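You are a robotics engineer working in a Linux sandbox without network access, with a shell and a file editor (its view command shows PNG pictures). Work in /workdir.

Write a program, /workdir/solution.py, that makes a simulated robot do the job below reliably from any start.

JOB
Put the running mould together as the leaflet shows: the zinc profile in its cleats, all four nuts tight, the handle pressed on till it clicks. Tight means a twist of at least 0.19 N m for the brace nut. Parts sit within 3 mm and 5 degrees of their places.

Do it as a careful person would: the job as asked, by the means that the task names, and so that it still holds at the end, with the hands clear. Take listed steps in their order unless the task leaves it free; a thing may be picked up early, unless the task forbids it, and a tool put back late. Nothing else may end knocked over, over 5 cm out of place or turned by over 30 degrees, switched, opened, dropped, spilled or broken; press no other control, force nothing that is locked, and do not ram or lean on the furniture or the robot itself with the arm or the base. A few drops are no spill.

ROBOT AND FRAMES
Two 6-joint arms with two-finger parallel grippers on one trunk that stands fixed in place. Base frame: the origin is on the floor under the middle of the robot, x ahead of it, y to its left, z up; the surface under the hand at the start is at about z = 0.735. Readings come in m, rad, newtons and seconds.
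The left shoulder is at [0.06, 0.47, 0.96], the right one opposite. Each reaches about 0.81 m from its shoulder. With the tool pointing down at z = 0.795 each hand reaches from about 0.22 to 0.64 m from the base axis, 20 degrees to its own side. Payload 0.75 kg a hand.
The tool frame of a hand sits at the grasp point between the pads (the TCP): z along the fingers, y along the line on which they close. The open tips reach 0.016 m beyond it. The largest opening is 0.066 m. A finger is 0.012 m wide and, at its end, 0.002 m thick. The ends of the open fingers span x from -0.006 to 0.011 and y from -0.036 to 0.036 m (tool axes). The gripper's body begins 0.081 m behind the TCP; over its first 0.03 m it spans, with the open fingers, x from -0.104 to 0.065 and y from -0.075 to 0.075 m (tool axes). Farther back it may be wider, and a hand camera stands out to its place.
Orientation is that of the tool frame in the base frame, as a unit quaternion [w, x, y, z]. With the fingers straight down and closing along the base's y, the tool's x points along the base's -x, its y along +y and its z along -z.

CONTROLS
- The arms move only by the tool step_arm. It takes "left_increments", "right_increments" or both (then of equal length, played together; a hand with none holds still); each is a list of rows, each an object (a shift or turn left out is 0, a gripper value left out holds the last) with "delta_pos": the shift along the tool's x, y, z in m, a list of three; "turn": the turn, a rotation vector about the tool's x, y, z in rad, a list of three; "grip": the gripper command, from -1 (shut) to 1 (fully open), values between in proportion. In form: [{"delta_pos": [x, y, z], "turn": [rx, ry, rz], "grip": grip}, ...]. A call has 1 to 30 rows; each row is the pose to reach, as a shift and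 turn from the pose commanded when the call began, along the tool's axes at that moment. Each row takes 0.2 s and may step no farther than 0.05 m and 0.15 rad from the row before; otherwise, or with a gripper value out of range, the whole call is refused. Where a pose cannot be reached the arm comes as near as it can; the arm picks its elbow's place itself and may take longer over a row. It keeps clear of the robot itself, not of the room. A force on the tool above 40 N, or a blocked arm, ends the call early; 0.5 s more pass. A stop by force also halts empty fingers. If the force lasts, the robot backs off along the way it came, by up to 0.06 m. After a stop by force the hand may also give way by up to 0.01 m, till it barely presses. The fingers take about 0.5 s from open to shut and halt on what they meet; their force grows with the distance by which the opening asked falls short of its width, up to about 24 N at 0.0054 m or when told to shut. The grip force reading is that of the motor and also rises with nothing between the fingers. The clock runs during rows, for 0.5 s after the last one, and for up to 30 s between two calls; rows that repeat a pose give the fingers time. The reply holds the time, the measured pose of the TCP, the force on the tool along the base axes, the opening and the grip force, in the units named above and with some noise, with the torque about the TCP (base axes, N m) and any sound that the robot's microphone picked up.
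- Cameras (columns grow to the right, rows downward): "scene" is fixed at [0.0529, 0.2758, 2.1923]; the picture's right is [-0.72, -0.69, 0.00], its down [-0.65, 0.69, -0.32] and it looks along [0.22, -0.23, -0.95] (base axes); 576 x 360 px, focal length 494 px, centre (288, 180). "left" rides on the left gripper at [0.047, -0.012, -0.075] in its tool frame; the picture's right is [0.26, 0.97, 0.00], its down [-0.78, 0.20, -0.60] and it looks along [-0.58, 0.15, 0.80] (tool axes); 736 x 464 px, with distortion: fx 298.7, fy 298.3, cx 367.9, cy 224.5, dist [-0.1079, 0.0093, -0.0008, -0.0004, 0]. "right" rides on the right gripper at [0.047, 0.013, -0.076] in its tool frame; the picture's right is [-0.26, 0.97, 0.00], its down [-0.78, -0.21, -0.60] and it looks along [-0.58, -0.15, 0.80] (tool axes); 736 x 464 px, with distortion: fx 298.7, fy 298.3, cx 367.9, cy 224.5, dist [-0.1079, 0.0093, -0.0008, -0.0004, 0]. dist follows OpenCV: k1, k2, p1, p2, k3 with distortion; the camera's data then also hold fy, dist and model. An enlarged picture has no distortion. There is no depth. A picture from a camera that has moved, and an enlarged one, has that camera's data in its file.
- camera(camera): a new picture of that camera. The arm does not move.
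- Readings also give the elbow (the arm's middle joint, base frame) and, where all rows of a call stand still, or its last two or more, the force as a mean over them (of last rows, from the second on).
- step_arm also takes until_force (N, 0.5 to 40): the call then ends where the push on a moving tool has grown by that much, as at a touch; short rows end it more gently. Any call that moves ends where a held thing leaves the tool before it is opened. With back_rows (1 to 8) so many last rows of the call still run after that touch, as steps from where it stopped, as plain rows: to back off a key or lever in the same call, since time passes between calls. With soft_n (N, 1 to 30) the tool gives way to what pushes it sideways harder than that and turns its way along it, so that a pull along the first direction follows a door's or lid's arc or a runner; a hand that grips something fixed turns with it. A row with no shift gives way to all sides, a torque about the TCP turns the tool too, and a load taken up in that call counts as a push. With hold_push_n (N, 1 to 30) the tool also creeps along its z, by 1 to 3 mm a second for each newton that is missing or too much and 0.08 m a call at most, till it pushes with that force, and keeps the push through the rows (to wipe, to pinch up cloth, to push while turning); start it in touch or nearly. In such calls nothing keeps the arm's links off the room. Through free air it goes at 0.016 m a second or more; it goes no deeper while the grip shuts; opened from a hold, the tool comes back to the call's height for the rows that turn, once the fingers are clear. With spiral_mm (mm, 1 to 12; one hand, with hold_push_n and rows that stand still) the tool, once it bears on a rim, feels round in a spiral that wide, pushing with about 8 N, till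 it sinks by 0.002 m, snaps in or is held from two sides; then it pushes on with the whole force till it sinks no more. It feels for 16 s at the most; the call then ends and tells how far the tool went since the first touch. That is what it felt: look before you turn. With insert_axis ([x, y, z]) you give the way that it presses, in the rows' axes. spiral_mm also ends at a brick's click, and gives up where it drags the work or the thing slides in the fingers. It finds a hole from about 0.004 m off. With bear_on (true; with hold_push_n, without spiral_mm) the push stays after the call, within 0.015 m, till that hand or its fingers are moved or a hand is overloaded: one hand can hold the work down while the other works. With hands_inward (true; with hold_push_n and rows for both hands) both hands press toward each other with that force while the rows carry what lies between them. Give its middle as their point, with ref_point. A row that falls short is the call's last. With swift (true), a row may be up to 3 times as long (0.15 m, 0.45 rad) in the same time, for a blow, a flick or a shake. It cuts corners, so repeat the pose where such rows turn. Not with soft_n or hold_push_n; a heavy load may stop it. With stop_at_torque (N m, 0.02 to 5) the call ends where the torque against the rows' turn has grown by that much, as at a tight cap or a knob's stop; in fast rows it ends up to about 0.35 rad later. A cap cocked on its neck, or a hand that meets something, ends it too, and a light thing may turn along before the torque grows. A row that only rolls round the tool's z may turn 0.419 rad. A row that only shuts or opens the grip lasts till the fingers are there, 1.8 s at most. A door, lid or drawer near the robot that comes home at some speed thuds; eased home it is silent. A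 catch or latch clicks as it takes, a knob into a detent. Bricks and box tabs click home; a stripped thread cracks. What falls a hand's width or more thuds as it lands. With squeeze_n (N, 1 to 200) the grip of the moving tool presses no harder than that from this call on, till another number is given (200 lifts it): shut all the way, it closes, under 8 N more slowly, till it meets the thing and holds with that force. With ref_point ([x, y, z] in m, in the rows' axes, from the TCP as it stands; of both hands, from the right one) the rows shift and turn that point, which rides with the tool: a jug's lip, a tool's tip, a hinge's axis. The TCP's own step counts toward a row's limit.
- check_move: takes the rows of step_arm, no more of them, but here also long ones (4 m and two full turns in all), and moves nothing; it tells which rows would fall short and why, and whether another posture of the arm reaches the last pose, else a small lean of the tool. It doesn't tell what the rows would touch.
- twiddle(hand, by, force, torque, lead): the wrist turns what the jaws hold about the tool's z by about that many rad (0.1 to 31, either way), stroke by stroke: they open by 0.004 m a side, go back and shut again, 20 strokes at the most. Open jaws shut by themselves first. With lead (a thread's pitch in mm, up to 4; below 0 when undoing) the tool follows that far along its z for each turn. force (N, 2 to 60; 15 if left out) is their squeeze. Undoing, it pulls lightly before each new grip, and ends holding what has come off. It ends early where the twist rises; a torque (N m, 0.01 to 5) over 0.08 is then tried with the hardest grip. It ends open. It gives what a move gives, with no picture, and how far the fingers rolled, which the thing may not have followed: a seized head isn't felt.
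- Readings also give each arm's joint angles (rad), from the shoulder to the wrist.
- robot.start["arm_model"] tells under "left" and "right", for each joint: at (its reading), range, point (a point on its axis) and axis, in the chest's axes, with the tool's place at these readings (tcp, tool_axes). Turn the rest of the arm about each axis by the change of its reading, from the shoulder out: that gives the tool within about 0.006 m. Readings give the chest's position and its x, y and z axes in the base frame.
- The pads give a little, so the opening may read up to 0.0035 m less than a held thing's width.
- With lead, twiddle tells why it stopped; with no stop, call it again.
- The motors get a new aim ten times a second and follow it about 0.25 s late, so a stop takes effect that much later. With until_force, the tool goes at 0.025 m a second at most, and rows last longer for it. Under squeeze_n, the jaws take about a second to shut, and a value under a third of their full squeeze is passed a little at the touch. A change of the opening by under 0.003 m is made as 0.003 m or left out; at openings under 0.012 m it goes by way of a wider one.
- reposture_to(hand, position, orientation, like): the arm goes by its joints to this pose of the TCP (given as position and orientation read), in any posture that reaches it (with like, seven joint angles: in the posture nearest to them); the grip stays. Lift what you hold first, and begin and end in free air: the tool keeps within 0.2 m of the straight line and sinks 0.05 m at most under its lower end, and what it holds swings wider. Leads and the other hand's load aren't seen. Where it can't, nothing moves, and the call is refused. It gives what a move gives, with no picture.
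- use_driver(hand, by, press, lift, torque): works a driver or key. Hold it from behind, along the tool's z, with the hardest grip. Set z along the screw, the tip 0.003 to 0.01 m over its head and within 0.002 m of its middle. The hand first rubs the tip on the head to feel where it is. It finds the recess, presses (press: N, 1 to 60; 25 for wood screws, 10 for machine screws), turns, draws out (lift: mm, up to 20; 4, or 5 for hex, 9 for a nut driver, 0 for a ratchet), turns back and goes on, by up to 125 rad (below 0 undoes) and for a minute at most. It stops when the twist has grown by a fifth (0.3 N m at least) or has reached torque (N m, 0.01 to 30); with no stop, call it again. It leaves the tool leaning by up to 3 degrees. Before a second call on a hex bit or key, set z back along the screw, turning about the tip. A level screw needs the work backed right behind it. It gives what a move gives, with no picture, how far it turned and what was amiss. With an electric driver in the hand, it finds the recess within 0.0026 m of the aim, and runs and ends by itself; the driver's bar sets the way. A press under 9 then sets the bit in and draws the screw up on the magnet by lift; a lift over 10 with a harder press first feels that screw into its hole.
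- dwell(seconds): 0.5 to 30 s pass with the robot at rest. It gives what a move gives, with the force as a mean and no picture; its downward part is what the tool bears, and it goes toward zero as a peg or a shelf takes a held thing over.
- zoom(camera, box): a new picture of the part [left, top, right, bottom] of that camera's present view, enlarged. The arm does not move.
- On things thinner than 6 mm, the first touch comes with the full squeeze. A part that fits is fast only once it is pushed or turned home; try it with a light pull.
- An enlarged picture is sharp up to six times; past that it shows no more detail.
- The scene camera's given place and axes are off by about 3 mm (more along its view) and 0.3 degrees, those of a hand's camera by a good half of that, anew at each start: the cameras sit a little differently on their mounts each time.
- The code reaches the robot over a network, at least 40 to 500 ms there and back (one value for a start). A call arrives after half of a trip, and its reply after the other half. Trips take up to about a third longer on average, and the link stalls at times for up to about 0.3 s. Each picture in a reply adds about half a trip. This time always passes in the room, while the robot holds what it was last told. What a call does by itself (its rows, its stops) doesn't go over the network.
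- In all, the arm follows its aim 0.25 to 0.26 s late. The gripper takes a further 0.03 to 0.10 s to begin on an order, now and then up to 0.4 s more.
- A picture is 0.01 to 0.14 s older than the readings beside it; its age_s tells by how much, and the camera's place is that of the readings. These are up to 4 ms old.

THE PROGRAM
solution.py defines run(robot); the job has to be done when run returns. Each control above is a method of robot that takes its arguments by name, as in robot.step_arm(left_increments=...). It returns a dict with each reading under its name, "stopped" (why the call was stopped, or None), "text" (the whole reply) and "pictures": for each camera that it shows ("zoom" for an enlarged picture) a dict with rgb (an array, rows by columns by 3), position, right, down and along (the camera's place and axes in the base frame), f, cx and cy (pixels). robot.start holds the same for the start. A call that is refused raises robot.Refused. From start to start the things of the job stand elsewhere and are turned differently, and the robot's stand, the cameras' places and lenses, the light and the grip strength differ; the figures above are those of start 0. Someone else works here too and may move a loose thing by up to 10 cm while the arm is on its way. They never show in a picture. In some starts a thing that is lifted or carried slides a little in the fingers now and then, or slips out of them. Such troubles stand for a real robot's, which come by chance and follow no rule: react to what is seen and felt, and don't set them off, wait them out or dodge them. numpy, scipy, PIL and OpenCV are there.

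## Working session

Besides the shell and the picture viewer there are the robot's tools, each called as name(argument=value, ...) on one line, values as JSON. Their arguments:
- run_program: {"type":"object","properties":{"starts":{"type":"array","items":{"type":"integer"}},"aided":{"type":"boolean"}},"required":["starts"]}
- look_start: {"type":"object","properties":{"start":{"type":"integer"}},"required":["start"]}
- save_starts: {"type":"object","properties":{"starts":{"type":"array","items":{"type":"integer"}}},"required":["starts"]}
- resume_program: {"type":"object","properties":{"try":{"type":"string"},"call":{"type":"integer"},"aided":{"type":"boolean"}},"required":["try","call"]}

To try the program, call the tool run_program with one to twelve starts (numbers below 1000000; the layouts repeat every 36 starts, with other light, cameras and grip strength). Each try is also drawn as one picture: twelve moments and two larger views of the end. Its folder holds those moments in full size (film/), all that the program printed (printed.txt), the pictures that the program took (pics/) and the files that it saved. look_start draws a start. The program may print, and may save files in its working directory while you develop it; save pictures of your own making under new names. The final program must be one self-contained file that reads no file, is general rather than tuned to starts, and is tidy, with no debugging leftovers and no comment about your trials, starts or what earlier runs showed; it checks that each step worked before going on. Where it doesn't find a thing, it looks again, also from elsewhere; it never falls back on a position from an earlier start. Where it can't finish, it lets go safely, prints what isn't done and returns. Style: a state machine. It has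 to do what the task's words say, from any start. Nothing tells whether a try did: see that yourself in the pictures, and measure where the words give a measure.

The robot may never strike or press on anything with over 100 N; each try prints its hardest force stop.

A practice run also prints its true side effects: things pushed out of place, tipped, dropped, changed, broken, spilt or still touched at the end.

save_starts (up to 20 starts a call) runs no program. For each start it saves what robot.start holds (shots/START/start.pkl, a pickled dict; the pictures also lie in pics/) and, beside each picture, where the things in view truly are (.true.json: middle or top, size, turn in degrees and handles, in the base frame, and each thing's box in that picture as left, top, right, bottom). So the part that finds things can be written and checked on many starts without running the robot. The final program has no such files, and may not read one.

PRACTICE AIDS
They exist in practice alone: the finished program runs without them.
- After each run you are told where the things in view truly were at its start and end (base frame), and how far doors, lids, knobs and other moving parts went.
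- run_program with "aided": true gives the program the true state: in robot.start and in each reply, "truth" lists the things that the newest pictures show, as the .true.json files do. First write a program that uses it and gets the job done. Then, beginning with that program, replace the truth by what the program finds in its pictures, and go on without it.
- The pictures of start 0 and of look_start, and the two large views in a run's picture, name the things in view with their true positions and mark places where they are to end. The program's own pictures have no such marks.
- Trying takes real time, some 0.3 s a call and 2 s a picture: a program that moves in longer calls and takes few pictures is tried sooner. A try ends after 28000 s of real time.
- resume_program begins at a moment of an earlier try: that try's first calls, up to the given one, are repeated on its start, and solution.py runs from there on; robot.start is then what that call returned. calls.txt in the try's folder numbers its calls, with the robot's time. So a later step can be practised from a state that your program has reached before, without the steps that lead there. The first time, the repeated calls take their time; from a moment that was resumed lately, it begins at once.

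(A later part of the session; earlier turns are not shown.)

```bash
cd /workdir && cat src/g_eyes.py src/h_plans.py src/i_hands.py
```

```text
# ---------------------------------------------------------------- looking

BOARD_TOP = 0.744
BOARD_HALF = np.array([0.1795, 0.45])
START_PLACES = {'slipper': (-5.5, 70, 0, 0), 'stock': (89.6, -251, 0, 0), 'zinc': (4.6, -295.7, 0, 0),
                'long brace': (94.6, 300.5, 8, 91), 'short brace': (34.6, 300.5, 8, 88)}
SURVEY = [((20, 220), 0.47, 10, 35, 0), ((-90, 70), 0.34, 15, 10, 15), ((130, 110), 0.36, 35, -30, -10),
          ((130, 400), 0.33, 25, 50, 0), ((-90, 430), 0.30, 0, -25, 15), ((-110, 260), 0.30, 5, 85, -15),
          ((120, 270), 0.28, 45, 0, 12), ((-20, 90), 0.30, 25, -70, 0)]


def attitude(bearing, tilt, lean=0.0):
    """The tool turned to a bearing, then tilted with its camera underneath, then leant sideways."""
    return spin(Z, bearing) @ spin(Y, -np.asarray(tilt)) @ spin(X, lean) @ DOWN


class Eyes:
    """Points the hand cameras, and keeps the scene up to date with what they see."""

    def __init__(self, rig, scene, space):
        self.rig, self.scene, self.space = rig, scene, space
        self.board = scene.parts[0]

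    def viewpoint(self, arm, point, distance, slant, bearing, lean=0.0, sight=13 * DEG, clear=None):
        """Joint angles for a view of the point that is as near to the one described as reach and room allow.

        The line of sight slants from the vertical, and passes the fingers at the angle 'sight' to the tool's axis.
        With 'clear', nothing farther than that from the point may block it.
        """
        scale, tilted, turned = combinations((1, 0.85, 0.7, 1.2, 1.45), np.arange(-30, 31, 10) * DEG, np.arange(-90, 91, 15) * DEG)
        radial = np.arctan2(*(point - arm.shoulder)[1::-1])
        T = attitude(radial + bearing + turned, slant - sight + tilted, lean)
        T = shift(point) @ T @ shift(-arm.lens_place - np.outer(scale * distance, (-np.sin(sight), 0, np.cos(sight))))
        q = arm.joints_for(T)
        usable = arm.margin(q) > 0.08
        if clear is not None:
            ways = unit(carry(T, arm.lens_place) - point)
            bodies = self.space.obstacles() + self.rig.other(arm).bodies()
            for start in point + 0.008 * np.array([X, -X, Y, -Y]):
                usable &= [np.isinf(cast(bodies, start + clear * way, way[None])[0][0]) if ok else False
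                           for way, ok in zip(ways, usable)]
        order = np.argsort(2 * np.abs(np.log(scale)) + 2 * np.abs(tilted) + 1.5 * np.abs(turned))
        q, obstacles = q[order[usable[order]]], self.space.obstacles()
        for first in range(0, len(q), 12):
            some = q[first:first + 12]
            free = np.minimum(self.space.room(arm, some, OPEN, obstacles), self.space.apart(arm, some)) > 0.025
            if free.any():
                return some[free][0]
        return None

    def look(self, arm, point=None, radius=0.03):
        """Fits the scene to a new picture, enlarged if a point is given. Gives the share of edge found for each part."""
        return self.scene.absorb(self.rig.photograph(arm) if point is None else self.rig.enlarge(arm, point, radius))

    def find_board(self, picture):
        """Slides a drawing of the board and its large parts over the picture until their colours agree."""
        board, camera = self.board, picture.pose[:3, 3]
        board.local, board.known = shift((0.45, 0, BOARD_TOP)), True
        grid = combinations(np.arange(-0.19, 0.25, 0.012), np.arange(-0.52, 0.52, 0.012), [0]).T
        rays = unit(carry(board.world, grid) - camera)
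        depth, colour, _ = cast([part.body for part in self.scene.parts if part.known], camera, rays)
        met = np.isfinite(depth)
        points, colour = carry(inv(board.world), camera + rays[met] * depth[met, None]), tinted(colour[met])
        x, y, yaw = combinations(np.arange(0.25, 0.66, 0.012), np.arange(-0.24, 0.25, 0.012), np.array([-12, -6, 0, 6, 12]) * DEG)
        poses = shift(np.c_[x, y, np.full(len(x), BOARD_TOP)]) @ spin(Z, yaw)
        cells = combinations(np.arange(2, picture.size[0], 4), np.arange(2, picture.size[1], 4)).T
        free = np.isinf(cast(picture.arm.bodies(), camera, picture.rays(cells))[0]).reshape(picture.size // 4).T
        scores = []
        for some in np.array_split(poses, 40):
            uv = picture.pixels(carry(inv(picture.pose) @ some, points))
            weight = cv2.remap(free.astype(np.float32), (uv / 4).astype(np.float32), None, cv2.INTER_NEAREST)[..., None]
            seen, expected = (v - np.sum(v * weight, 1, keepdims=True) / (weight.sum(1, keepdims=True) + 1)
                              for v in (tinted(np.log(picture.sample(uv, 2))), colour))
            both, first, second = (np.sum(v * weight, (1, 2)) for v in (seen * expected, seen ** 2, expected ** 2))
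            scores.append(both / np.sqrt(first * second + 1e3))
        board.attach(None, poses[np.argmax(np.concatenate(scores))], sigmas((25, 25, 1), (0.02, 0.02, 3)))
        return self.scene.fit(picture, board, least=0.4)

    def ground(self, points):
        """Height of the board or the table under these points."""
        local = carry(inv(self.board.world), points)
        return self.board.place[2] - 9 * MM * np.any(np.abs(local[..., :2]) > BOARD_HALF, -1)

    def rested(self, part, T):
        """These poses of a part, lowered or raised until it lies on the board or the table."""
        corners = carry(T, part.corners)
        return shift(np.multiply.outer((self.ground(corners) - corners[..., 2]).max(-1), Z)) @ T

    def lay(self, part, T, spread):
        part.attach(self.board, inv(self.board.world) @ T, spread)
        part.known = True

    def colour_votes(self, pictures, points):
        """How clearly the pictures show each small part's colour at these points, and how many show them at all."""
        votes, views = np.zeros((3, len(points))), np.zeros(len(points))
        for picture in pictures:
            eye, bodies = picture.pose[:3, 3], self.scene.bodies(picture)
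            uv, to = picture.project(points), points - eye
            k = np.flatnonzero(picture.inside(uv) & (angle_between(to, picture.pose[:3, 2]) < 1.1) & (norm(to) < 0.7))
            k = k[cast(bodies, eye, unit(to[k]))[0] > norm(to[k])]
            grid = combinations(np.arange(10, picture.size[0], 30), np.arange(10, picture.size[1], 30)).T
            bare = np.abs(cast(bodies, eye, picture.rays(grid))[1] - np.log(np.add(COLOURS['board'], 12))).max(1) < 0.01
            if len(k) and bare.sum() > 5:
                colour = np.log(picture.sample(uv[None, k], 1)[0] / np.median(picture.sample(grid[None, bare], 1)[0], 0))
                red, blue = colour[:, 0] - colour[:, 1], colour[:, 2] - colour[:, 1]
                warmth, handle = red + 0.4 * blue, np.clip((red - 0.55) / 0.15, 0, 1)
                votes[:, k] += [np.clip((-warmth - 0.05) / 0.05, 0, 1),
                                np.clip((warmth - 0.07) / 0.06, 0, 1) * (1 - handle) * (blue < -0.5 * red), handle]
                views[k] += 1
        return dict(zip(('nut', 'pillar', 'handle'), votes / (views + 0.6))), views

    def candidates(self, pictures):
        """Spots where small parts may lie, the likeliest first, and the points of the table that no picture shows."""
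        xs, ys = np.arange(-0.2, 0.27, 0.004), np.arange(-0.54, 0.54, 0.004)
        points = carry(self.board.world, combinations(xs, ys, [0]).T)
        points[:, 2] = self.ground(points) + 10 * MM
        votes, views = self.colour_votes(pictures, points)
        spots = []
        for kind, vote in votes.items():
            vote = cv2.GaussianBlur(vote.reshape(len(xs), len(ys)), (0, 0), 1.3).ravel()
            while vote.max() > 0.15 and len(spots) < 60:
                peak, distance = vote.max(), norm(points[:, :2] - points[vote.argmax(), :2])
                blob = (distance < (0.045 if kind == 'pillar' else 0.018)) & (vote > 0.75 * peak)
                spot = np.average(points[blob], 0, vote[blob])
                spots.append((peak, kind, spot))
                vote[(distance < 0.02) | blob | (norm(points - spot) < 0.02)] = 0
        return [(kind, spot) for _, kind, spot in sorted(spots, key=lambda entry: -entry[0])], points[views == 0]

    def recognise(self, part, pictures, spot):
        """Finds how a round part lies near the spot. Tries its usual posture first, then all the others."""
        usual = [(81, a) for a in range(0, 360, 15)] if part.kind == 'handle' else [(0, 0)]
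        every = [(tilt, a) for tilt in range(0, 91 if part.kind == 'pillar' else 181, 15)
                 for a in np.linspace(0, 360, int(23 * np.sin(tilt * DEG)) + 1, endpoint=False)]
        reach = 0.021 if part.kind == 'pillar' else 0.015
        moves = shift(spot + combinations(*[np.arange(-reach, reach + MM, 0.003)] * 2, [0]).T)
        best = (0, None)
        for postures, enough in ((usual, 0.72), (every, 0.5)):
            ranked = []
            for tilt, bearing in postures:
                poses = self.rested(part, moves @ spin(Z, bearing * DEG) @ spin(Y, tilt * DEG) @ shift(-part.middle))
                scores = np.zeros(len(poses))
                for picture in pictures:
                    outline = Outline(picture, (part.solids, poses[len(poses) // 2]), self.scene.bodies(picture, part), 70)
                    if len(outline) > 11:
                        scores += outline.scores(poses, 2 * MM * picture.focal[0] / norm(spot - picture.pose[:3, 3]))
                ranked.append((scores.max(), poses[scores.argmax()]))
            for _, T in sorted(ranked, key=lambda entry: -entry[0])[:5]:
                for spread in (sigmas((2, 2, 1), 5), sigmas(1, 3)):
                    self.lay(part, T, spread)
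                    shares = [self.scene.fit(picture, part, least=0.3) for picture in pictures]
                    T = part.world
                best = max(best, (np.mean([s for s in shares if s is not None] or [0]), T), key=lambda entry: entry[0])
            if best[0] > enough:
                self.lay(part, best[1], sigmas(1, 2))
                return best[0]
        part.known = False
        return 0

    def slide_to_fit(self, part, picture, T, reach, turn):
        """Finds a large part that stands as in pose T, but up to reach away and turned by up to turn."""
        step = max(0.005, part.radius / 25)
        outline = Outline(picture, (part.solids, T), self.scene.bodies(picture, part), 110)
        if len(outline) < 25:
            return False
        x, y, yaw = combinations(*[np.arange(-reach, reach + MM, step)] * 2, np.arange(-turn, turn + MM, 5 * DEG))
        centre = carry(T, part.middle)
        poses = shift(centre + np.c_[x, y, 0 * x]) @ spin(Z, yaw) @ shift(-centre) @ T
        scores = outline.scores(poses, max(2, step * picture.focal[0] / norm(centre - picture.pose[:3, 3])))
        before, best = (part.parent, part.local, part.known), (0.55, None)
        for _ in range(4):
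            k = scores.argmax()
            self.lay(part, poses[k], sigmas((4, 4, 0.1), (0.05, 0.05, 2.5)))
            best = max(best, (self.scene.fit(picture, part) or 0, part.world), key=lambda entry: entry[0])
            scores[(np.hypot(x - x[k], y - y[k]) < 3 * step) & (np.abs(yaw - yaw[k]) < 12 * DEG)] = -1
        if best[1] is None:
            part.attach(*before[:2], sigmas((3, 3, 0.1), (0.05, 0.05, 2)))
            part.known = before[2]
        else:
            self.lay(part, best[1], sigmas((2, 2, 0.1), (0.05, 0.05, 1)))
        return best[1] is not None

    def survey(self):
        """Looks over the table with both hands, which also teaches the scene the arms' errors."""
        for name, (x, y, z, yaw) in START_PLACES.items():
            part = next(part for part in self.scene.parts if part.name == name)
            part.attach(self.board, shift(np.array([x, y, z]) * MM) @ spin(Z, yaw * DEG), sigmas((2, 2, 0.05), (0.03, 1 if name == 'zinc' else 0.03, 1.5)))
            part.known = True
        pictures = []
        for arm in self.rig.arms:
            self.space.travel(arm, HOME, OPEN)
        for arm in self.rig.arms:
            side = 1 if arm.side == 'left' else -1
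            if not self.board.known:
                self.space.travel(arm, self.viewpoint(arm, np.array([0.43, side * 0.12, BOARD_TOP]), 0.5, 10 * DEG, side * 35 * DEG, sight=22 * DEG))
                pictures.append(self.rig.photograph(arm))
                self.find_board(pictures[-1])
                self.scene.absorb(pictures[-1])
            for (x, y), distance, tilt, bearing, lean in SURVEY:
                point = carry(self.board.world, np.array([x, side * y, 0]) * MM)
                q = self.viewpoint(arm, point, distance, tilt * DEG, side * bearing * DEG, side * lean * DEG, 22 * DEG)
                if q is not None:
                    self.space.travel(arm, q)
                    pictures.append(self.rig.photograph(arm))
                    self.scene.absorb(pictures[-1])
                    pictures[-1].pin(self.board)
            self.space.travel(arm, HOME)
        return pictures



# ---------------------------------------------------------------- grasps and plans

# For each kind of part: its width between the pads, and the points that they may close on, the best first.
HOLDS = {'slipper': (50, [(55, 0, 12), (-55, 0, 12), (70, 0, 12), (-70, 0, 12)]),
         'stock': (18, [(0, -64, 68), (0, -76, 68)]),
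         'zinc': (2, [(0, -17, 73), (0, 17, 73), (0, -25, 73), (0, 25, 73)]),
         'brace': (22.4, [(0, 0, 5), (15, 0, 5), (-15, 0, 5)]),
         'pillar': (22, [(0, 0, 46), (0, 0, 15), (0, 0, 30.5)]),
         'nut': (25.5, [(0, 0, 10.5)]),
         'handle': (30.7, [(0, 0, 30)])}
PADS = np.array([(2.5, 0, 9), (2.5, 0, 12.5)]) * MM
LEEWAY = 8 * MM
Plan = namedtuple('Plan', 'cost arm grasp goal')


def span(part):
    return HOLDS[part.kind][0] * MM


def grasps(part, steepest=np.pi):
    """Poses of the tool in the part's frame that close level, and the cost of each."""
    points, up = np.array(HOLDS[part.kind][1]) * MM, part.world[2, :3]
    if not part.round:
        bearings = np.array([90, -90] if part.kind in ('stock', 'zinc') else [0, 180]) * DEG
    elif abs(up[2]) > np.cos(10 * DEG):
        bearings = np.arange(0, 360, 15) * DEG
    else:
        bearings = np.arctan2(up[1], up[0]) + np.array([0, 180]) * DEG
    pitches = np.arange(-180, 180, 7.5) * DEG
    point, pad, bearing, pitch = combinations(range(len(points)), range(len(PADS)), bearings, pitches[np.abs(pitches) <= steepest])
    G = shift(points[point.astype(int)]) @ attitude(bearing, pitch) @ shift(-PADS[pad.astype(int)])
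    downward = G[:, :3, 2] @ up < -0.2
    return G[downward], (0.1 * point + 0.15 * pad)[downward]


class Planner:
    """Chooses the arm, the grasp and the last pose for carrying a part."""

    def __init__(self, rig, scene, space):
        self.rig, self.scene, self.space = rig, scene, space

    @staticmethod
    def strain(arm, T, rise):
        """The cost of working at these poses of the tool and up to rise above them; infinite beyond reach."""
        margin = np.minimum(arm.margin(arm.joints_for(T)), arm.margin(arm.joints_for(shift(rise * Z) @ T)))
        slant = angle_between(T[..., :3, 2], -Z)
        return np.where(margin > 0.02, 2 * np.maximum(0.25 - margin, 0) + slant + slant ** 2, np.inf)

    def squeeze(self, arm, T, width, obstacles):
        """The cost of the room that the hand has at these poses of the tool; infinite if there is too little."""
        room = self.space.room(arm, arm.joints_for(T), width, obstacles)
        return np.where(room > 1.2 * MM, 120 * np.maximum(5 * MM - room, 0), np.inf)

    def cheapest(self, cost, extra):
        """The index with the least sum of the cost and an extra cost, which is only worked out as far as needed."""
        order = np.argsort(cost, axis=None)[:min(np.isfinite(cost).sum(), 1200)]
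        best = (np.inf, None)
        for first in range(0, len(order), 30):
            some = np.unravel_index(order[first:first + 30], cost.shape)
            if cost[some][0] > best[0] - 0.05:
                break
            total = cost[some] + extra(*some)
            if total.min() < best[0]:
                best = (total.min(), tuple(index[total.argmin()] for index in some))
        return best

    def picks(self, arm, part, steepest=np.pi, ghosts=()):
        """The grasps by which the arm can pick the part up, and their costs."""
        G, cost = grasps(part, steepest)
        cost = cost + self.strain(arm, part.world @ G, 0.05)
        some = np.argsort(cost)[:min(np.isfinite(cost).sum(), 260)]
        G, cost = G[some], cost[some]
        cost += self.squeeze(arm, part.world @ G, min(span(part) + 2 * LEEWAY, OPEN), self.space.obstacles() + list(ghosts))
        return G[np.isfinite(cost)], cost[np.isfinite(cost)]

    def landing(self, arm, part, G, cost, goals, rise, dislike=0.0):
        """The best of the goals for the part, together with the best of the grasps."""
        T, obstacles = goals @ G[:, None], self.space.obstacles([part])
        total, index = self.cheapest(cost[:, None] + self.strain(arm, T, rise) + dislike,
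                                     lambda *some: self.squeeze(arm, T[some], span(part) + 8 * MM, obstacles))
        return index and Plan(total, arm, G[index[0]], goals[index[1]])

    def carriage(self, part, goals, rise, dislike=0.0, steepest=np.pi):
        """The best plan that takes the part to one of the goals in one go, or None."""
        plans = []
        for arm in self.rig.arms:
            G, cost = self.picks(arm, part, steepest)
            if len(G):
                plans.append(self.landing(arm, part, G, cost, goals, rise, dislike))
        return min(filter(None, plans), key=lambda plan: plan.cost, default=None)


# ---------------------------------------------------------------- picking and placing

SLIP = sigmas((1, 0.1, 1), (0.15, 1.5, 0.15))
FLAT = sigmas((1, 1, 0.02), (0.01, 0.01, 0.6))


class Hands:
    """Picks parts up and puts them down, watching them all the way."""

    def __init__(self, rig, scene, space, eyes):
        self.rig, self.scene, self.space, self.eyes = rig, scene, space, eyes

    def hover(self, arm, T, rise, width=None):
        self.space.travel(arm, self.space.raised(arm, T, rise), width)

    def pick(self, part, plan):
        arm, grasp, width = plan.arm, plan.grasp, min(span(part) + 2 * LEEWAY + 4 * MM, OPEN)
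        self.hover(arm, part.world @ grasp, 0.06, width)
        part.loosen(FLAT)
        self.eyes.look(arm)
        for rise in (0.025, 0):
            arm.glide(shift((rise + 2 * MM) * Z) @ part.world @ grasp)
            if rise:
                self.eyes.look(arm)
            print('   pick miss', offset(arm.tool, shift(rise * Z) @ part.world @ grasp) / sigmas(1, 1))
            print('   settled', arm.settle(shift(rise * Z) @ part.world @ grasp, 1.5 * MM, 4) / MM)
        arm.grip(0)
        print('   width %.1f force %.1f' % (arm.width / MM, arm.squeeze))
        self.take(arm, part)
        arm.glide(shift(0.04 * Z) @ arm.tool)
        before = part.local
        self.eyes.look(arm)
        print('   in hand', offset(before, part.local) / sigmas(1, 1), 'vs plan', offset(inv(grasp), part.local) / sigmas(1, 1))

    def take(self, arm, part):
        """Ties the part to the hand, whose pads have centred and squared it."""
        local = inv(arm.tool) @ part.world
        across = local[:3, 2] if part.round else local[:3, 0 if part.kind in ('stock', 'zinc') else 1]
        squared = unit(across * (1, 0, 1) if part.round else across * Y)
        local = shift(PADS[0]) @ pose(rotation(np.cross(across, squared))) @ shift(-PADS[0]) @ local
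        nearest = carry(inv(local), PADS[0]) * (Z if part.round else (0, 1, 1) if part.kind in ('stock', 'zinc') else (1, 0, 1))
        part.attach(arm.hand, shift(-carry(local, nearest)[1] * Y) @ local, sigmas((0.5, 0.6, 0.5), 0.4))
        part.loosen(SLIP, PADS[0])
        arm.load = part

    def release(self, arm, base, spread, rise=0.06):
        part, arm.load = arm.load, None
        part.attach(base, inv(base.world) @ part.world, spread)
        arm.grip(span(part) + 10 * MM)
        arm.glide(shift(rise * Z) @ arm.tool)

    def post_spotter(self, arm, point, bearing):
        """Sends the other hand to where its camera sees the point from the side."""
        other = self.rig.other(arm)
        radial = np.arctan2(*(point - other.shoulder)[1::-1])
        q = self.eyes.viewpoint(other, point, 0.3, 65 * DEG, 0 if bearing is None else bearing - radial, clear=0.025)
        if q is not None:
            self.space.travel(other, q)
        return q is not None

    def insert(self, arm, base, seat, lead, keys, radius, within=0.6 * MM, stop=0.0, bearing=None, twist=0.0):
        """Lowers the held part onto its seat, which it first meets 'lead' above it."""
        part, other, key = arm.load, self.rig.other(arm), keys.mean(0)
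        root = base if base.kind == 'slipper' else base.parent

        def tool_for(height):
            return shift(height * Z) @ base.world @ seat @ inv(part.local)

        def miss():
            return (carry(part.world, keys) - carry(base.world @ seat, keys))

        def watch(tag, touched=True):
            point = carry(base.world @ seat, key) + lead * Z
            pre = miss()
            part.loosen(SLIP * (1 if touched else 0.3), PADS[0])
            if touched:
                root.loosen(FLAT)
                base.loosen(sigmas(0.2, 0.3))
            if spotted:
                self.eyes.look(other, point, radius)
            a = miss()
            self.eyes.look(arm)
            print('  ', tag, self.rig.robot.n, 'pre', pre.ravel() / MM, 'spot', a.ravel() / MM, 'both', miss().ravel() / MM, 'turn', offset(base.world @ seat, part.world)[3:] / DEG, 'fz', arm.force[2])

        self.hover(arm, tool_for(lead), 0.03)
        spotted = self.post_spotter(arm, carry(base.world @ seat, key) + lead * Z, bearing)
        if spotted:
            self.eyes.look(other)
        watch('hover')
        for attempt in range(8):
            arm.glide(tool_for(lead + 7 * MM))
            watch('near', False)
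            print('   settled', arm.settle(tool_for(lead + 4 * MM), within, 8, carry(part.local, key), (1, 1, 0.3)) / MM, self.rig.robot.n, miss().ravel() / MM)
            arm.glide(tool_for(lead - 5 * MM), 0.005)
            print('   entry', miss().ravel() / MM)
            for r in (1, 1.8, 2.6):
                if miss()[:, 2].mean() < lead - 4 * MM:
                    break
                arm.wiggle(carry(part.world, key), r * MM, twist * r)
                print('   wiggle', r, miss().ravel() / MM)
            watch('enter')
            if miss()[:, 2].max() < lead - 3.5 * MM:
                break
        else:
            raise Failed('no entry')
        for _ in range(8):
            arm.glide(tool_for(max(miss()[:, 2].max() - 0.03, stop - 2 * MM)))
            watch('down')
            if miss()[:, 2].max() < stop + 1 * MM:
                break
        else:
            raise Failed('not down')
        self.release(arm, base, sigmas((1, 1, 1), 1))
        part.attach(base, seat, sigmas((1, 1, 3), 1))
        spotted and self.eyes.look(other, carry(base.world @ seat, key) + lead * Z, radius)
        print('   free', miss().ravel() / MM)
        self.space.travel(other, HOME)
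```

```bash
cd /workdir && cat exp/dbg.py exp/e2.py exp/e3.py exp/e5.py rp.py mont.py tab.py; ls runs | tail -30
```

```text
# ======================= development hooks
import pickle, time
np.set_printoptions(precision=2, suppress=True, linewidth=170)
LOG = []
import builtins
_out = []
def print(*a, **k):
    if not _out: _out.append(open('log.txt', 'w'))
    builtins.print(*a, file=_out[0], flush=True)
class Tap:
    def __init__(s, robot):
        s.robot, s.start, s.Refused, s.n, s.truth = robot, robot.start, robot.Refused, 0, {}
        s.note(robot.start); LOG.append(('start', {}, robot.start))
    def note(s, o):
        s.t = o.get('time', getattr(s, 't', 0))
        tr = o.get('truth')
        if tr: s.truth = tr
    def __getattr__(s, name):
        def f(**kw):
            o = getattr(s.robot, name)(**kw); s.n += 1; s.note(o)
            if RECORD: LOG.append((name, kw, o))
            if o.get('stopped'): print('   [%d] STOPPED %s: %s' % (s.n, name, o['stopped']))
            return o
        return f
RECORD = True
def overlay(pic, scene, name, only=None):
    im = (255 * (pic.rgb[:, :, ::-1] / 255.) ** .75).astype(np.uint8).copy()
    for part in scene.parts:
        if part.known and (only is None or part in only):
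            o = Outline(pic, part.body, scene.bodies(pic, part), 500)
            if len(o):
                f, c = o.match(part.world, 3)
                for (u, v), ok in zip(o.place(part.world)[0], (np.abs(f) < 1.3) & (c > .5)):
                    im[int(round(v)), int(round(u))] = (0, 255, 0) if ok else (255, 0, 255)
    im = im[::-1, ::-1].copy()
    if name: cv2.imwrite(name, im, [cv2.IMWRITE_JPEG_QUALITY, 93])
    return im
_absorb = Scene.absorb
NPIC = [0]
DRAW = True
def absorb(self, picture, *a, **k):
    t = time.process_time()
    r = _absorb(self, picture, *a, **k); NPIC[0] += 1
    print('   pic %d %s f%d %.1fs' % (NPIC[0], picture.arm.side[0], picture.focal[0], time.process_time() - t), ' '.join('%s:%.2f' % (p.name.replace(' ', '')[:7], s) for p, s in r.items() if s is not None))
    if DRAW: overlay(picture, self, 'o%03d.jpg' % NPIC[0])
    return r
Scene.absorb = absorb
def make(robot):
    scene = Scene()
    scene.add('board', 'board', board_shape())
    for name, kind, shape in (('slipper', 'slipper', slipper_shape()), ('stock', 'stock', stock_shape()), ('zinc', 'zinc', zinc_shape()),
                              ('long brace', 'brace', brace_shape(93.5)), ('short brace', 'brace', brace_shape(70.7)), ('leaflet', 'leaflet', leaflet_shape()),
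                              ('pillar 1', 'pillar', pillar_shape()), ('pillar 2', 'pillar', pillar_shape()), ('handle', 'handle', handle_shape()),
                              *[('nut %d' % k, 'nut', nut_shape()) for k in (1, 2, 3, 4)]):
        scene.add(name, kind, shape)
    rig = Rig(robot, scene); space = Space(rig, scene)
    return scene, rig, space, Eyes(rig, scene, space)
import os, sys, copy
def truth_of(robot, name):
    return [t for t in robot.truth if t['name'] == name] if isinstance(robot.truth, list) else []
def checkpoint(tag, robot, *things):
    """state for resume_program"""
    rig = next(t for t in things if isinstance(t, Rig)); keep = rig.robot; rig.robot = None
    class P(pickle.Pickler):
        def persistent_id(s, o):
            if isinstance(o, type) and globals().get(o.__name__) is o and o.__module__ == Scene.__module__: return o.__name__
    for arm in rig.arms: arm.view.blurred = {}
    P(open('cp%d.pkl' % robot.n, 'wb')).dump(things); rig.robot = keep
    print('CHECKPOINT', tag, robot.n)
def restore(robot, run, n):
    class U(pickle.Unpickler):
        def persistent_load(s, name): return globals()[name]
    things = U(open('/workdir/runs/%s/cp%d.pkl' % (run, n), 'rb')).load()
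    next(t for t in things if isinstance(t, Rig)).robot = robot; robot.n = n
    return things
_send = Arm.send
MOVES = []
def send(self, aims, *a, **k):
    q0, a0 = self.q.copy(), self.aim.copy()
    r = _send(self, aims, *a, **k)
    MOVES.append(dict(side=self.side, q0=q0, a0=a0, aims=np.array(aims), q=self.q.copy(), load=self.load and self.load.name, t=r['time'], force=self.force, n=self.rig.robot.n))
    return r
Arm.send = send
RECORD = False
def run(robot):
    robot = Tap(robot)
    scene, rig, space, eyes = make(robot)
    P = {p.name: p for p in scene.parts}
    try:
        pics = eyes.survey()
        for pic in (pics[2], pics[11], pics[0]):
            if eyes.slide_to_fit(P['leaflet'], pic, shift(eyes.board.place + (.24, 0, -.009)), .12, 15 * DEG): break
        spots, unseen = eyes.candidates(pics)
        for kind, spot in spots:
            part = next((p for p in scene.parts if p.kind == kind and not p.known), None)
            if part is None or eyes.colour_votes(pics, spot[None])[0][kind][0] < .1: continue
            arm = rig.left if spot[1] > 0 else rig.right
            space.travel(rig.other(arm), HOME)
            zs = []
            for slant, bearing in ((30, 35), (50, -25)):
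                q = eyes.viewpoint(arm, spot, .22, slant * DEG, bearing * DEG, clear=.03)
                if q is None: continue
                space.travel(arm, q); eyes.look(arm)
                zs.append(rig.enlarge(arm, spot, .045).pin(eyes.board))
            print(part.name, len(zs), eyes.recognise(part, zs, spot), part.centre)
        for arm in rig.arms: space.travel(arm, HOME)
        checkpoint('surveyed', robot, scene, rig, space, eyes)
        planner, hands = Planner(rig, scene, space), Hands(rig, scene, space, eyes)
        sl = P['slipper']
        goal = shift((-.04, .08, 0)) @ sl.world
        plan = planner.carriage(sl, goal[None], .03); print(plan)
        hands.pick(sl, plan); arm = plan.arm
        hands.hover(arm, goal @ inv(sl.local), .03); eyes.look(arm)
        arm.glide(shift(-.003 * Z) @ goal @ inv(sl.local)); print(offset(sl.world, goal) / sigmas(1, 1))
        hands.release(arm, eyes.board, sigmas((2, 2, 1), 1)); eyes.look(arm)
        space.travel(arm, HOME)
        checkpoint('moved', robot, scene, rig, space, eyes)
    finally:
        pickle.dump(MOVES, open('moves.pkl', 'wb'))
RECORD = False
def run(robot):
    robot = Tap(robot)
    scene, rig, space, eyes = restore(robot, '013_start0', 110)
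    P = {p.name: p for p in scene.parts}
    P['stock'].solids = stock_shape(); P['zinc'].solids = zinc_shape()
    planner, hands = Planner(rig, scene, space), Hands(rig, scene, space, eyes)
    sl, st = P['slipper'], P['stock']
    def step(part, base, seats, lead, keys, radius, stop=0, **k):
        print('=====', part.name)
        plan = planner.carriage(part, shift(stop * Z) @ base.world @ seats, lead - stop + .02); print(plan.cost, plan.arm.side, angle_between(plan.grasp[:3, 2], -Z) / DEG)
        hands.pick(part, plan)
        hands.insert(plan.arm, base, inv(base.world) @ shift(-stop * Z) @ plan.goal, lead, np.array(keys) * MM, radius, stop=stop, **k)
        space.travel(plan.arm, HOME)
        checkpoint(part.name, robot, scene, rig, space, eyes)
    def between(a, b):
        a, b = np.array(a) * MM, np.array(b) * MM
        return shift(np.r_[(a + b) / 2, .084]) @ spin(Z, np.arctan2(*(b - a)[::-1]) + np.array([0, np.pi]))
    SP = spin(Z, np.arange(24) * 15 * DEG)
    try:
        step(st, sl, pose()[None], .0105, [(0, 26, 13), (0, -26, 13)], .07, bearing=-50 * DEG, twist=.3 * DEG)
        step(P['zinc'], st, shift(np.array([[-10.6, -100, 4]]) * MM), .080, [(0, 60, 0), (0, -60, 0)], .08, stop=.018, bearing=-45 * DEG, twist=.4 * DEG)
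        step(P['pillar 2'], sl, shift((-.1, 0, .023)) @ SP, .0826, [(0, 0, 0)], .05)
        step(P['pillar 1'], sl, shift((.1, 0, .023)) @ SP, .0826, [(0, 0, 0)], .05)
        step(P['long brace'], sl, between((-100, 0), (0, -158)), .0216, [(93.5, 0, 0), (-93.5, 0, 0)], .09, twist=.3 * DEG)
        step(P['short brace'], sl, between((100, 0), (0, -100)), .0216, [(70.7, 0, 0), (-70.7, 0, 0)], .08, twist=.3 * DEG)
    finally:
        pickle.dump(MOVES, open('moves.pkl', 'wb'))
RECORD = False
def run(robot):
    global FRICTION, LEARN
    robot = Tap(robot)
    scene, rig, space, eyes = restore(robot, '016_start0', 145)
    for arm in rig.arms: arm.sag = SAG
    rng = np.random.default_rng(1)
    for tag, F, LEARN in (('A', [3, 21.5, 5, 2.5, 3, 3.5], .4), ('B', [2.5, 21.5, 4, 1, 1, 2], .4), ('C', [3, 21.5, 5, 4, 5, 5], .2)):
        FRICTION = np.array(F) * 1e-3
        for arm, p in ((rig.right, (.45, -.06, .93)), (rig.left, (.45, .2, .93))):
            E = []; S = []; G = []
            for rep in range(5):
                T = shift(np.array(p) + rng.normal(size=3) * .004) @ attitude(rng.uniform(-1, 1), 0)
                space.travel(arm, space.raised(arm, T, .03))
                arm.glide(T); G.append(offset(T, arm.tool) / sigmas(1, 1))
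                n = robot.n; m = arm.settle(T, PADS[0], .6 * MM); S.append((robot.n - n, round(m / MM, 1)))
                for k in range(5):
                    goal = shift((arm.tool[2, 3] - T[2, 3] - 2 * MM) * Z) @ T
                    arm.edge(goal, PADS[0]); E.append(offset(goal, arm.tool) / sigmas(1, 1))
            E = np.array(E); G = np.array(G)
            print(tag, arm.side, 'q3 %.2f' % arm.q[2], 'glide', G.mean(0), G.std(0), '\n    settle', S, '\n    step', E.mean(0), E.std(0), 'sag', arm.sag * 1e3)
            space.travel(arm, HOME)
    pickle.dump(MOVES, open('moves.pkl', 'wb'))
import glob,pickle,sys,time,json
for f in sorted(glob.glob('/workdir/src/*.py')): exec(compile(open(f).read(),f,'exec'))
_p=print; _ab=Scene.absorb
exec(open('/workdir/exp/dbg.py').read())
print=_p; Scene.absorb=_ab
class Fake:
    def __init__(s,start): s.start=start
def grid(ims,cols,out,sc=1):
    H=max(i.shape[0] for i in ims);W=max(i.shape[1] for i in ims)
    ims=[cv2.copyMakeBorder(i,0,H-i.shape[0],0,W-i.shape[1],0) for i in ims]
    while len(ims)%cols: ims.append(np.zeros_like(ims[0]))
    M=np.vstack([np.hstack(ims[k:k+cols]) for k in range(0,len(ims),cols)])
    if sc!=1: M=cv2.resize(M,None,fx=sc,fy=sc,interpolation=cv2.INTER_AREA)
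    cv2.imwrite(out,M)
def replay(run):
    """yields (scene, rig, space, eyes, call name, picture) for every picture of a logged run; board found on the first"""
    L=pickle.load(open(f'/workdir/runs/{run}/log.pkl','rb'))
    scene,rig,space,eyes=make(Fake(L[0][2]))
    scene.things={}
    for name,kw,o in L:
        for t in o.get('truth') or []: scene.things[tuple(t['centre'])]=t
    for name,(x,y,z,yaw) in START_PLACES.items():
        part=next(p for p in scene.parts if p.name==name)
        part.attach(eyes.board,shift(np.array([x,y,z])*MM)@spin(Z,yaw*DEG),sigmas((2,2,.05),(.03,1 if name=='zinc' else .03,1.5))); part.known=True
    for name,kw,o in L[1:]:
        for arm in rig.arms:
            if arm.side+'_position' in o: arm.read(o)
        if name in('camera','zoom'):
            arm=rig.left if kw['camera']=='left' else rig.right
            pic=Picture(o['pictures']['zoom' if name=='zoom' else arm.side],arm)
            if not eyes.board.known: eyes.find_board(pic)
            yield scene,rig,space,eyes,name,pic
RUNS=[f'012_start{k}' for k in (3,5,16,28,32,35)]
def dataset(run,DATA=[]):
    """scene with the board at (0,0,.744), pinned pictures, true small things"""
    if not DATA: DATA.append(pickle.load(open('/workdir/data.pkl','rb')))
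    D,things,P=DATA[0][run]
    scene,rig,space,eyes=make(Fake(pickle.load(open('/workdir/shots/0/start.pkl','rb'))))
    B=shift((0,0,BOARD_TOP)); eyes.board.attach(None,B,sigmas(.01,.001)); eyes.board.known=True
    for p in scene.parts[1:]:
        if p.name in P: p.attach(eyes.board,P[p.name],sigmas(.01,.001)); p.known=True
    pics=[]
    for d in D:
        pic=Picture.__new__(Picture); pic.__dict__.update({k:d[k] for k in('rgb','size','focal','centre','lens')})
        pic.arm=rig.left if d['side']=='left' else rig.right; pic.anchor=eyes.board; pic.mount=d['fixed']; pic.blurred={}; pic.name=d['name']
        pic.blockers=[b for T,F in zip(d['tools'],d['fore']) for b in [(FINGERS[s],B@T@shift(s*.033*Y)) for s in(-1,1)]+[(PALM,B@T),([FOREARM],B@F)]]
        pics.append(pic)
    small=[dict(t,at=t['rel']+B[:3,3]) for t in things if t['name'] in('pillar','brace nut','red handle','leaflet')]
    return scene,rig,space,eyes,pics,small
import sys,cv2,numpy as np
# mont.py out cols scale rot files...
out=sys.argv[1]; cols=int(sys.argv[2]); sc=float(sys.argv[3]); rot=int(sys.argv[4]); fs=sys.argv[5:]
im=[]
for f in fs:
    i=cv2.imread(f)
    if rot: i=i[::-1,::-1].copy()
    i=(255*(i/255.)**0.75).astype(np.uint8)
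    if sc!=1: i=cv2.resize(i,None,fx=sc,fy=sc,interpolation=cv2.INTER_AREA)
    cv2.putText(i,f.split('/')[-1][:-4],(3,14),0,0.5,(0,255,255),1); im.append(i)
H=max(i.shape[0] for i in im);W=max(i.shape[1] for i in im)
im=[cv2.copyMakeBorder(i,0,H-i.shape[0],0,W-i.shape[1],0) for i in im]
while len(im)%cols: im.append(np.zeros_like(im[0]))
cv2.imwrite(out,np.vstack([np.hstack(im[k:k+cols]) for k in range(0,len(im),cols)]))
import json,pickle,sys,numpy as np
for n in range(40):
    try: s=pickle.load(open(f'shots/{n}/start.pkl','rb'))
    except: continue
    T={}
    for c in ['scene','left','right']:
        for t in json.load(open(f'shots/{n}/pics/000_{c}.true.json'))['things']:
            T[(t['name'],tuple(t['centre']))]=t
    print('---',n,'scene',s['pictures']['scene']['position'],s['pictures']['scene']['f'],'chest',s['chest position'],s['chest axes'][0], 'L',s['left_position'],'R',s['right_position'])
    print('   '+'; '.join(f"{k[0][:8]} {k[1][0]:.3f},{k[1][1]:.3f},{k[1][2]:.3f} y{t['yaw']:.0f}"+(f" t{t['tilt']}" if t['tilt'] else '') for k,t in sorted(T.items())))
002_start1
004_start0
005_start0
006_start0
007_start0
008_start0
008_start7
009_start0
010_start0
010_start7
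011_start8
012_start16
012_start28
012_start3
012_start32
012_start35
012_start5
013_start0
014_start0
015_start0
016_start0
017_start0
```

```bash
cd /workdir && ls runs/016_start0 runs/016_start0/film | head -80; cat runs/016_start0/log.txt | cut -c1-260 | tail -60
```

```text
runs/016_start0:
calls.txt
cp145.pkl
film
film.png
log.txt
moves.pkl
o001.jpg
o002.jpg
o003.jpg
o004.jpg
o005.jpg
o006.jpg
o007.jpg
o008.jpg
o009.jpg
o010.jpg
o011.jpg
o012.jpg
o013.jpg
o014.jpg
o015.jpg
o016.jpg
o017.jpg
o018.jpg
o019.jpg
o020.jpg
o021.jpg
o022.jpg
o023.jpg
o024.jpg
o025.jpg
o026.jpg
o027.jpg
o028.jpg
o029.jpg
o030.jpg
o031.jpg
o032.jpg
o033.jpg
o034.jpg
o035.jpg
o036.jpg
o037.jpg
o038.jpg
o039.jpg
pics
printed.txt
solution.py

runs/016_start0/film:
00_229s.png
01_243s.png
02_258s.png
03_272s.png
04_289s.png
05_304s.png
06_323s.png
07_341s.png
08_359s.png
09_378s.png
10_399s.png
11_403s.png
   pic 14 r f298 0.2s board:0.98 leaflet:0.69 zinc:0.53 slipper:0.65 longbra:0.92 shortbr:0.91 handle:1.00 pillar1:0.94 nut2:0.82
   pic 15 r f298 0.2s board:1.00 leaflet:0.71 zinc:0.50 slipper:0.78 longbra:0.91 handle:0.98 shortbr:0.83 pillar1:1.00 nut2:0.83
   pick miss [-1.97 -2.06 -4.24 -0.16  0.63  0.25]
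   settled 0.8680997593484407
   pick miss [-1.22  0.8  -2.93 -0.04  0.58 -0.31]
   settled 1.4999617728261563
   width 1.2 force 24.3
   pic 16 r f298 0.2s board:0.91 zinc:0.75 leaflet:0.67 handle:1.00
   in hand [-0.5   0.11  0.36 -0.1  -1.44 -0.18] vs plan [-1.39  0.11  1.38 -0.1  -1.64 -0.18]
   pic 17 l f298 0.3s board:0.98 slipper:0.83 leaflet:0.84 stock:0.80 zinc:0.80 longbra:0.93 shortbr:0.99 pillar1:0.95 handle:0.64 nut3:0.95
   pic 18 l f764 0.3s board:0.83 slipper:1.00 stock:0.80 zinc:0.72
   pic 19 r f298 0.2s board:0.83 zinc:1.00 leaflet:0.99 stock:0.87 slipper:0.80
   hover 162 pre [  0.51   0.97 111.53   0.71   0.98 112.9 ] spot [  0.65  -0.3  110.86   1.    -0.28 113.24] both [  1.    -0.54 110.55   1.18  -0.51 113.21] turn [-1.27 -0.38  0.09] fz 1.0
   pic 20 l f766 0.1s board:0.92 slipper:1.00 stock:0.82 zinc:0.65
   pic 21 r f298 0.2s board:0.98 zinc:0.97 leaflet:1.00 stock:0.84 slipper:0.80
   near 165 pre [-0.63  0.34 90.18 -0.06  0.35 89.17] spot [-0.61  0.58 90.22  0.22  0.6  88.82] both [-0.56  0.6  90.23  0.26  0.62 88.77] turn [ 0.7  -0.18  0.39] fz -1.0
   settled 0.9358177869335468 173 [ 0.75  0.76 82.68 -0.32  0.77 82.04]
   entry [-0.17 -0.55 73.58  0.38 -0.54 73.42]
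   pic 22 l f768 0.2s board:0.78 slipper:1.00 stock:0.77 zinc:0.54
   pic 23 r f298 0.2s board:0.98 leaflet:1.00 zinc:0.96 stock:0.79 slipper:0.64
   enter 176 pre [-0.17 -0.55 73.58  0.38 -0.54 73.42] spot [-0.31  6.03 81.05 -0.3   6.38 72.16] both [ 0.41  5.54 80.33  0.22  5.88 71.67] turn [ 4.14  0.17 -0.08] fz 4.2
   pic 24 l f769 0.2s board:0.92 slipper:1.00 stock:0.81 zinc:0.60
   pic 25 r f298 0.2s board:1.00 zinc:0.98 leaflet:1.00 stock:0.86 slipper:0.52
   near 179 pre [-0.1  -0.87 86.91  0.19 -0.87 87.25] spot [-0.35 -0.49 86.9  -0.02 -0.49 86.88] both [ 0.04 -0.8  86.53  0.27 -0.8  86.45] turn [ 0.04 -0.16  0.11] fz -3.4
   settled 0.2605922444440868 182 [ 0.24 -0.21 83.41 -0.03 -0.21 83.79]
   entry [ 2.46  0.17 80.8   2.16  0.17 80.04]
   wiggle 1 [ 3.    1.52 81.57  2.2   1.54 80.  ]
   wiggle 1.8 [ 0.65  1.21 83.09  0.53  1.21 82.  ]
   wiggle 2.6 [-0.44  1.42 81.09 -0.25  1.42 80.  ]
   pic 26 l f770 0.2s board:1.00 slipper:1.00 stock:0.81 zinc:0.60
   pic 27 r f298 0.2s board:0.99 zinc:0.95 leaflet:1.00 stock:0.80 slipper:0.49
   enter 188 pre [-0.44  1.42 81.09 -0.25  1.42 80.  ] spot [-1.13  0.99 82.35 -0.39  1.02 79.88] both [-0.99  1.   82.32 -0.3   1.03 80.06] turn [ 1.08 -0.35  0.32] fz 1.3
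   pic 28 l f770 0.2s board:0.98 slipper:1.00 stock:0.82 zinc:0.58
   pic 29 r f298 0.1s board:1.00 zinc:0.96 leaflet:1.00 stock:0.86 slipper:0.59
   near 191 pre [-0.43 -1.65 85.05 -0.32 -1.65 86.09] spot [-0.37 -1.79 84.27 -0.05 -1.77 86.55] both [-0.35 -1.72 84.26 -0.01 -1.7  86.61] turn [-1.12  0.16  0.16] fz -3.5
   settled 0.5297361767435618 193 [-0.2   0.38 83.03 -0.4   0.38 83.56]
   entry [-1.31  0.93 79.36 -0.22  0.93 78.65]
   wiggle 1 [-0.33  1.14 80.3   0.41  1.15 78.88]
   wiggle 1.8 [ 0.83  1.06 80.6   2.26  1.08 79.  ]
   wiggle 2.6 [-0.68 -0.4  80.42 -0.8  -0.4  79.5 ]
   pic 30 l f766 0.2s board:1.00 slipper:1.00 stock:0.80 zinc:0.60
   pic 31 r f298 0.3s board:0.95 zinc:0.82 leaflet:1.00 stock:0.93 slipper:0.23
   enter 199 pre [-0.68 -0.4  80.42 -0.8  -0.4  79.5 ] spot [-1.92  2.21 84.49 -1.64  2.35 78.86] both [-0.8   1.64 83.6  -0.96  1.76 78.31] turn [ 2.53  0.35 -0.07] fz -2.1
   pic 32 l f766 0.2s board:1.00 slipper:1.00 stock:0.79 zinc:0.62
   pic 33 r f298 0.2s board:0.99 zinc:0.96 leaflet:1.00 stock:0.84 slipper:0.23
   near 202 pre [ 0.17 -1.5  85.22 -0.64 -1.5  85.56] spot [-0.24 -1.82 85.45 -0.78 -1.81 85.85] both [ 0.02 -1.86 85.28 -0.58 -1.85 85.8 ] turn [-0.25 -0.   -0.29] fz -3.4
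   settled 0.46993235522617605 210 [-0.08  0.41 84.31 -0.32  0.41 84.36]
   entry [ 0.47  0.35 78.02  1.01  0.35 77.52]
   wiggle 1 [ 0.8  -1.33 74.61  1.96 -1.32 74.54]
   pic 34 l f766 0.3s board:1.00 slipper:1.00 stock:0.77 zinc:0.57
   pic 35 r f298 0.2s board:0.99 zinc:0.97 leaflet:1.00 stock:0.82 slipper:0.23
   enter 214 pre [ 0.8  -1.33 74.61  1.96 -1.32 74.54] spot [-0.62  1.36 79.49  0.49  1.58 72.66] both [-0.28  1.21 79.27  0.63  1.42 72.64] turn [3.17 0.56 0.45] fz 6.6
   pic 36 l f767 0.1s board:0.98 slipper:1.00 stock:0.78 zinc:0.63
   pic 37 r f298 0.2s board:0.96 zinc:0.83 leaflet:1.00 stock:0.80 slipper:0.23
   near 217 pre [ 0.2  -0.49 85.64 -0.39 -0.49 85.69] spot [ 0.14 -0.4  86.07 -0.12 -0.4  86.3 ] both [ 0.45 -0.54 85.81  0.02 -0.54 86.14] turn [-0.16 -0.01 -0.2 ] fz -4.0
   settled 0.5749542483759335 218 [ 0.51 -0.42 83.64  0.24 -0.42 83.67]
   entry [-0.4  -0.72 74.22  0.04 -0.72 74.35]
   pic 38 l f767 0.3s board:1.00 slipper:1.00 stock:0.73 zinc:0.61
   pic 39 r f298 0.2s board:0.97 zinc:0.85 leaflet:1.00 stock:0.77 slipper:0.23
   enter 221 pre [-0.4  -0.72 74.22  0.04 -0.72 74.35] spot [-0.62  6.1  82.17  0.35  6.72 70.26] both [-0.32  6.03 81.97  0.54  6.64 70.36] turn [ 5.55 -0.17  0.4 ] fz 3.2
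```

View /workdir/start0/pics/000_scene.png

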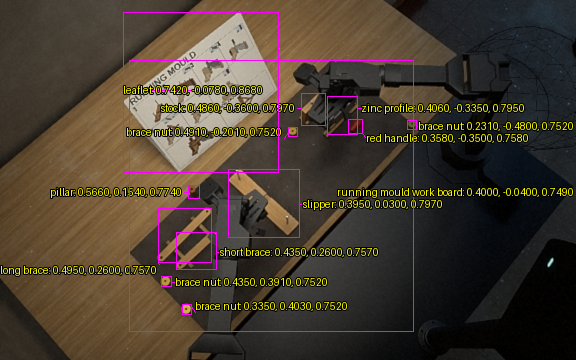

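```bash
cd /workdir && python mont.py pics/m.png 2 1 0 runs/016_start0/o036.jpg runs/016_start0/o037.jpg runs/016_start0/o038.jpg runs/016_start0/o039.jpg
```

```text
(no output)
```

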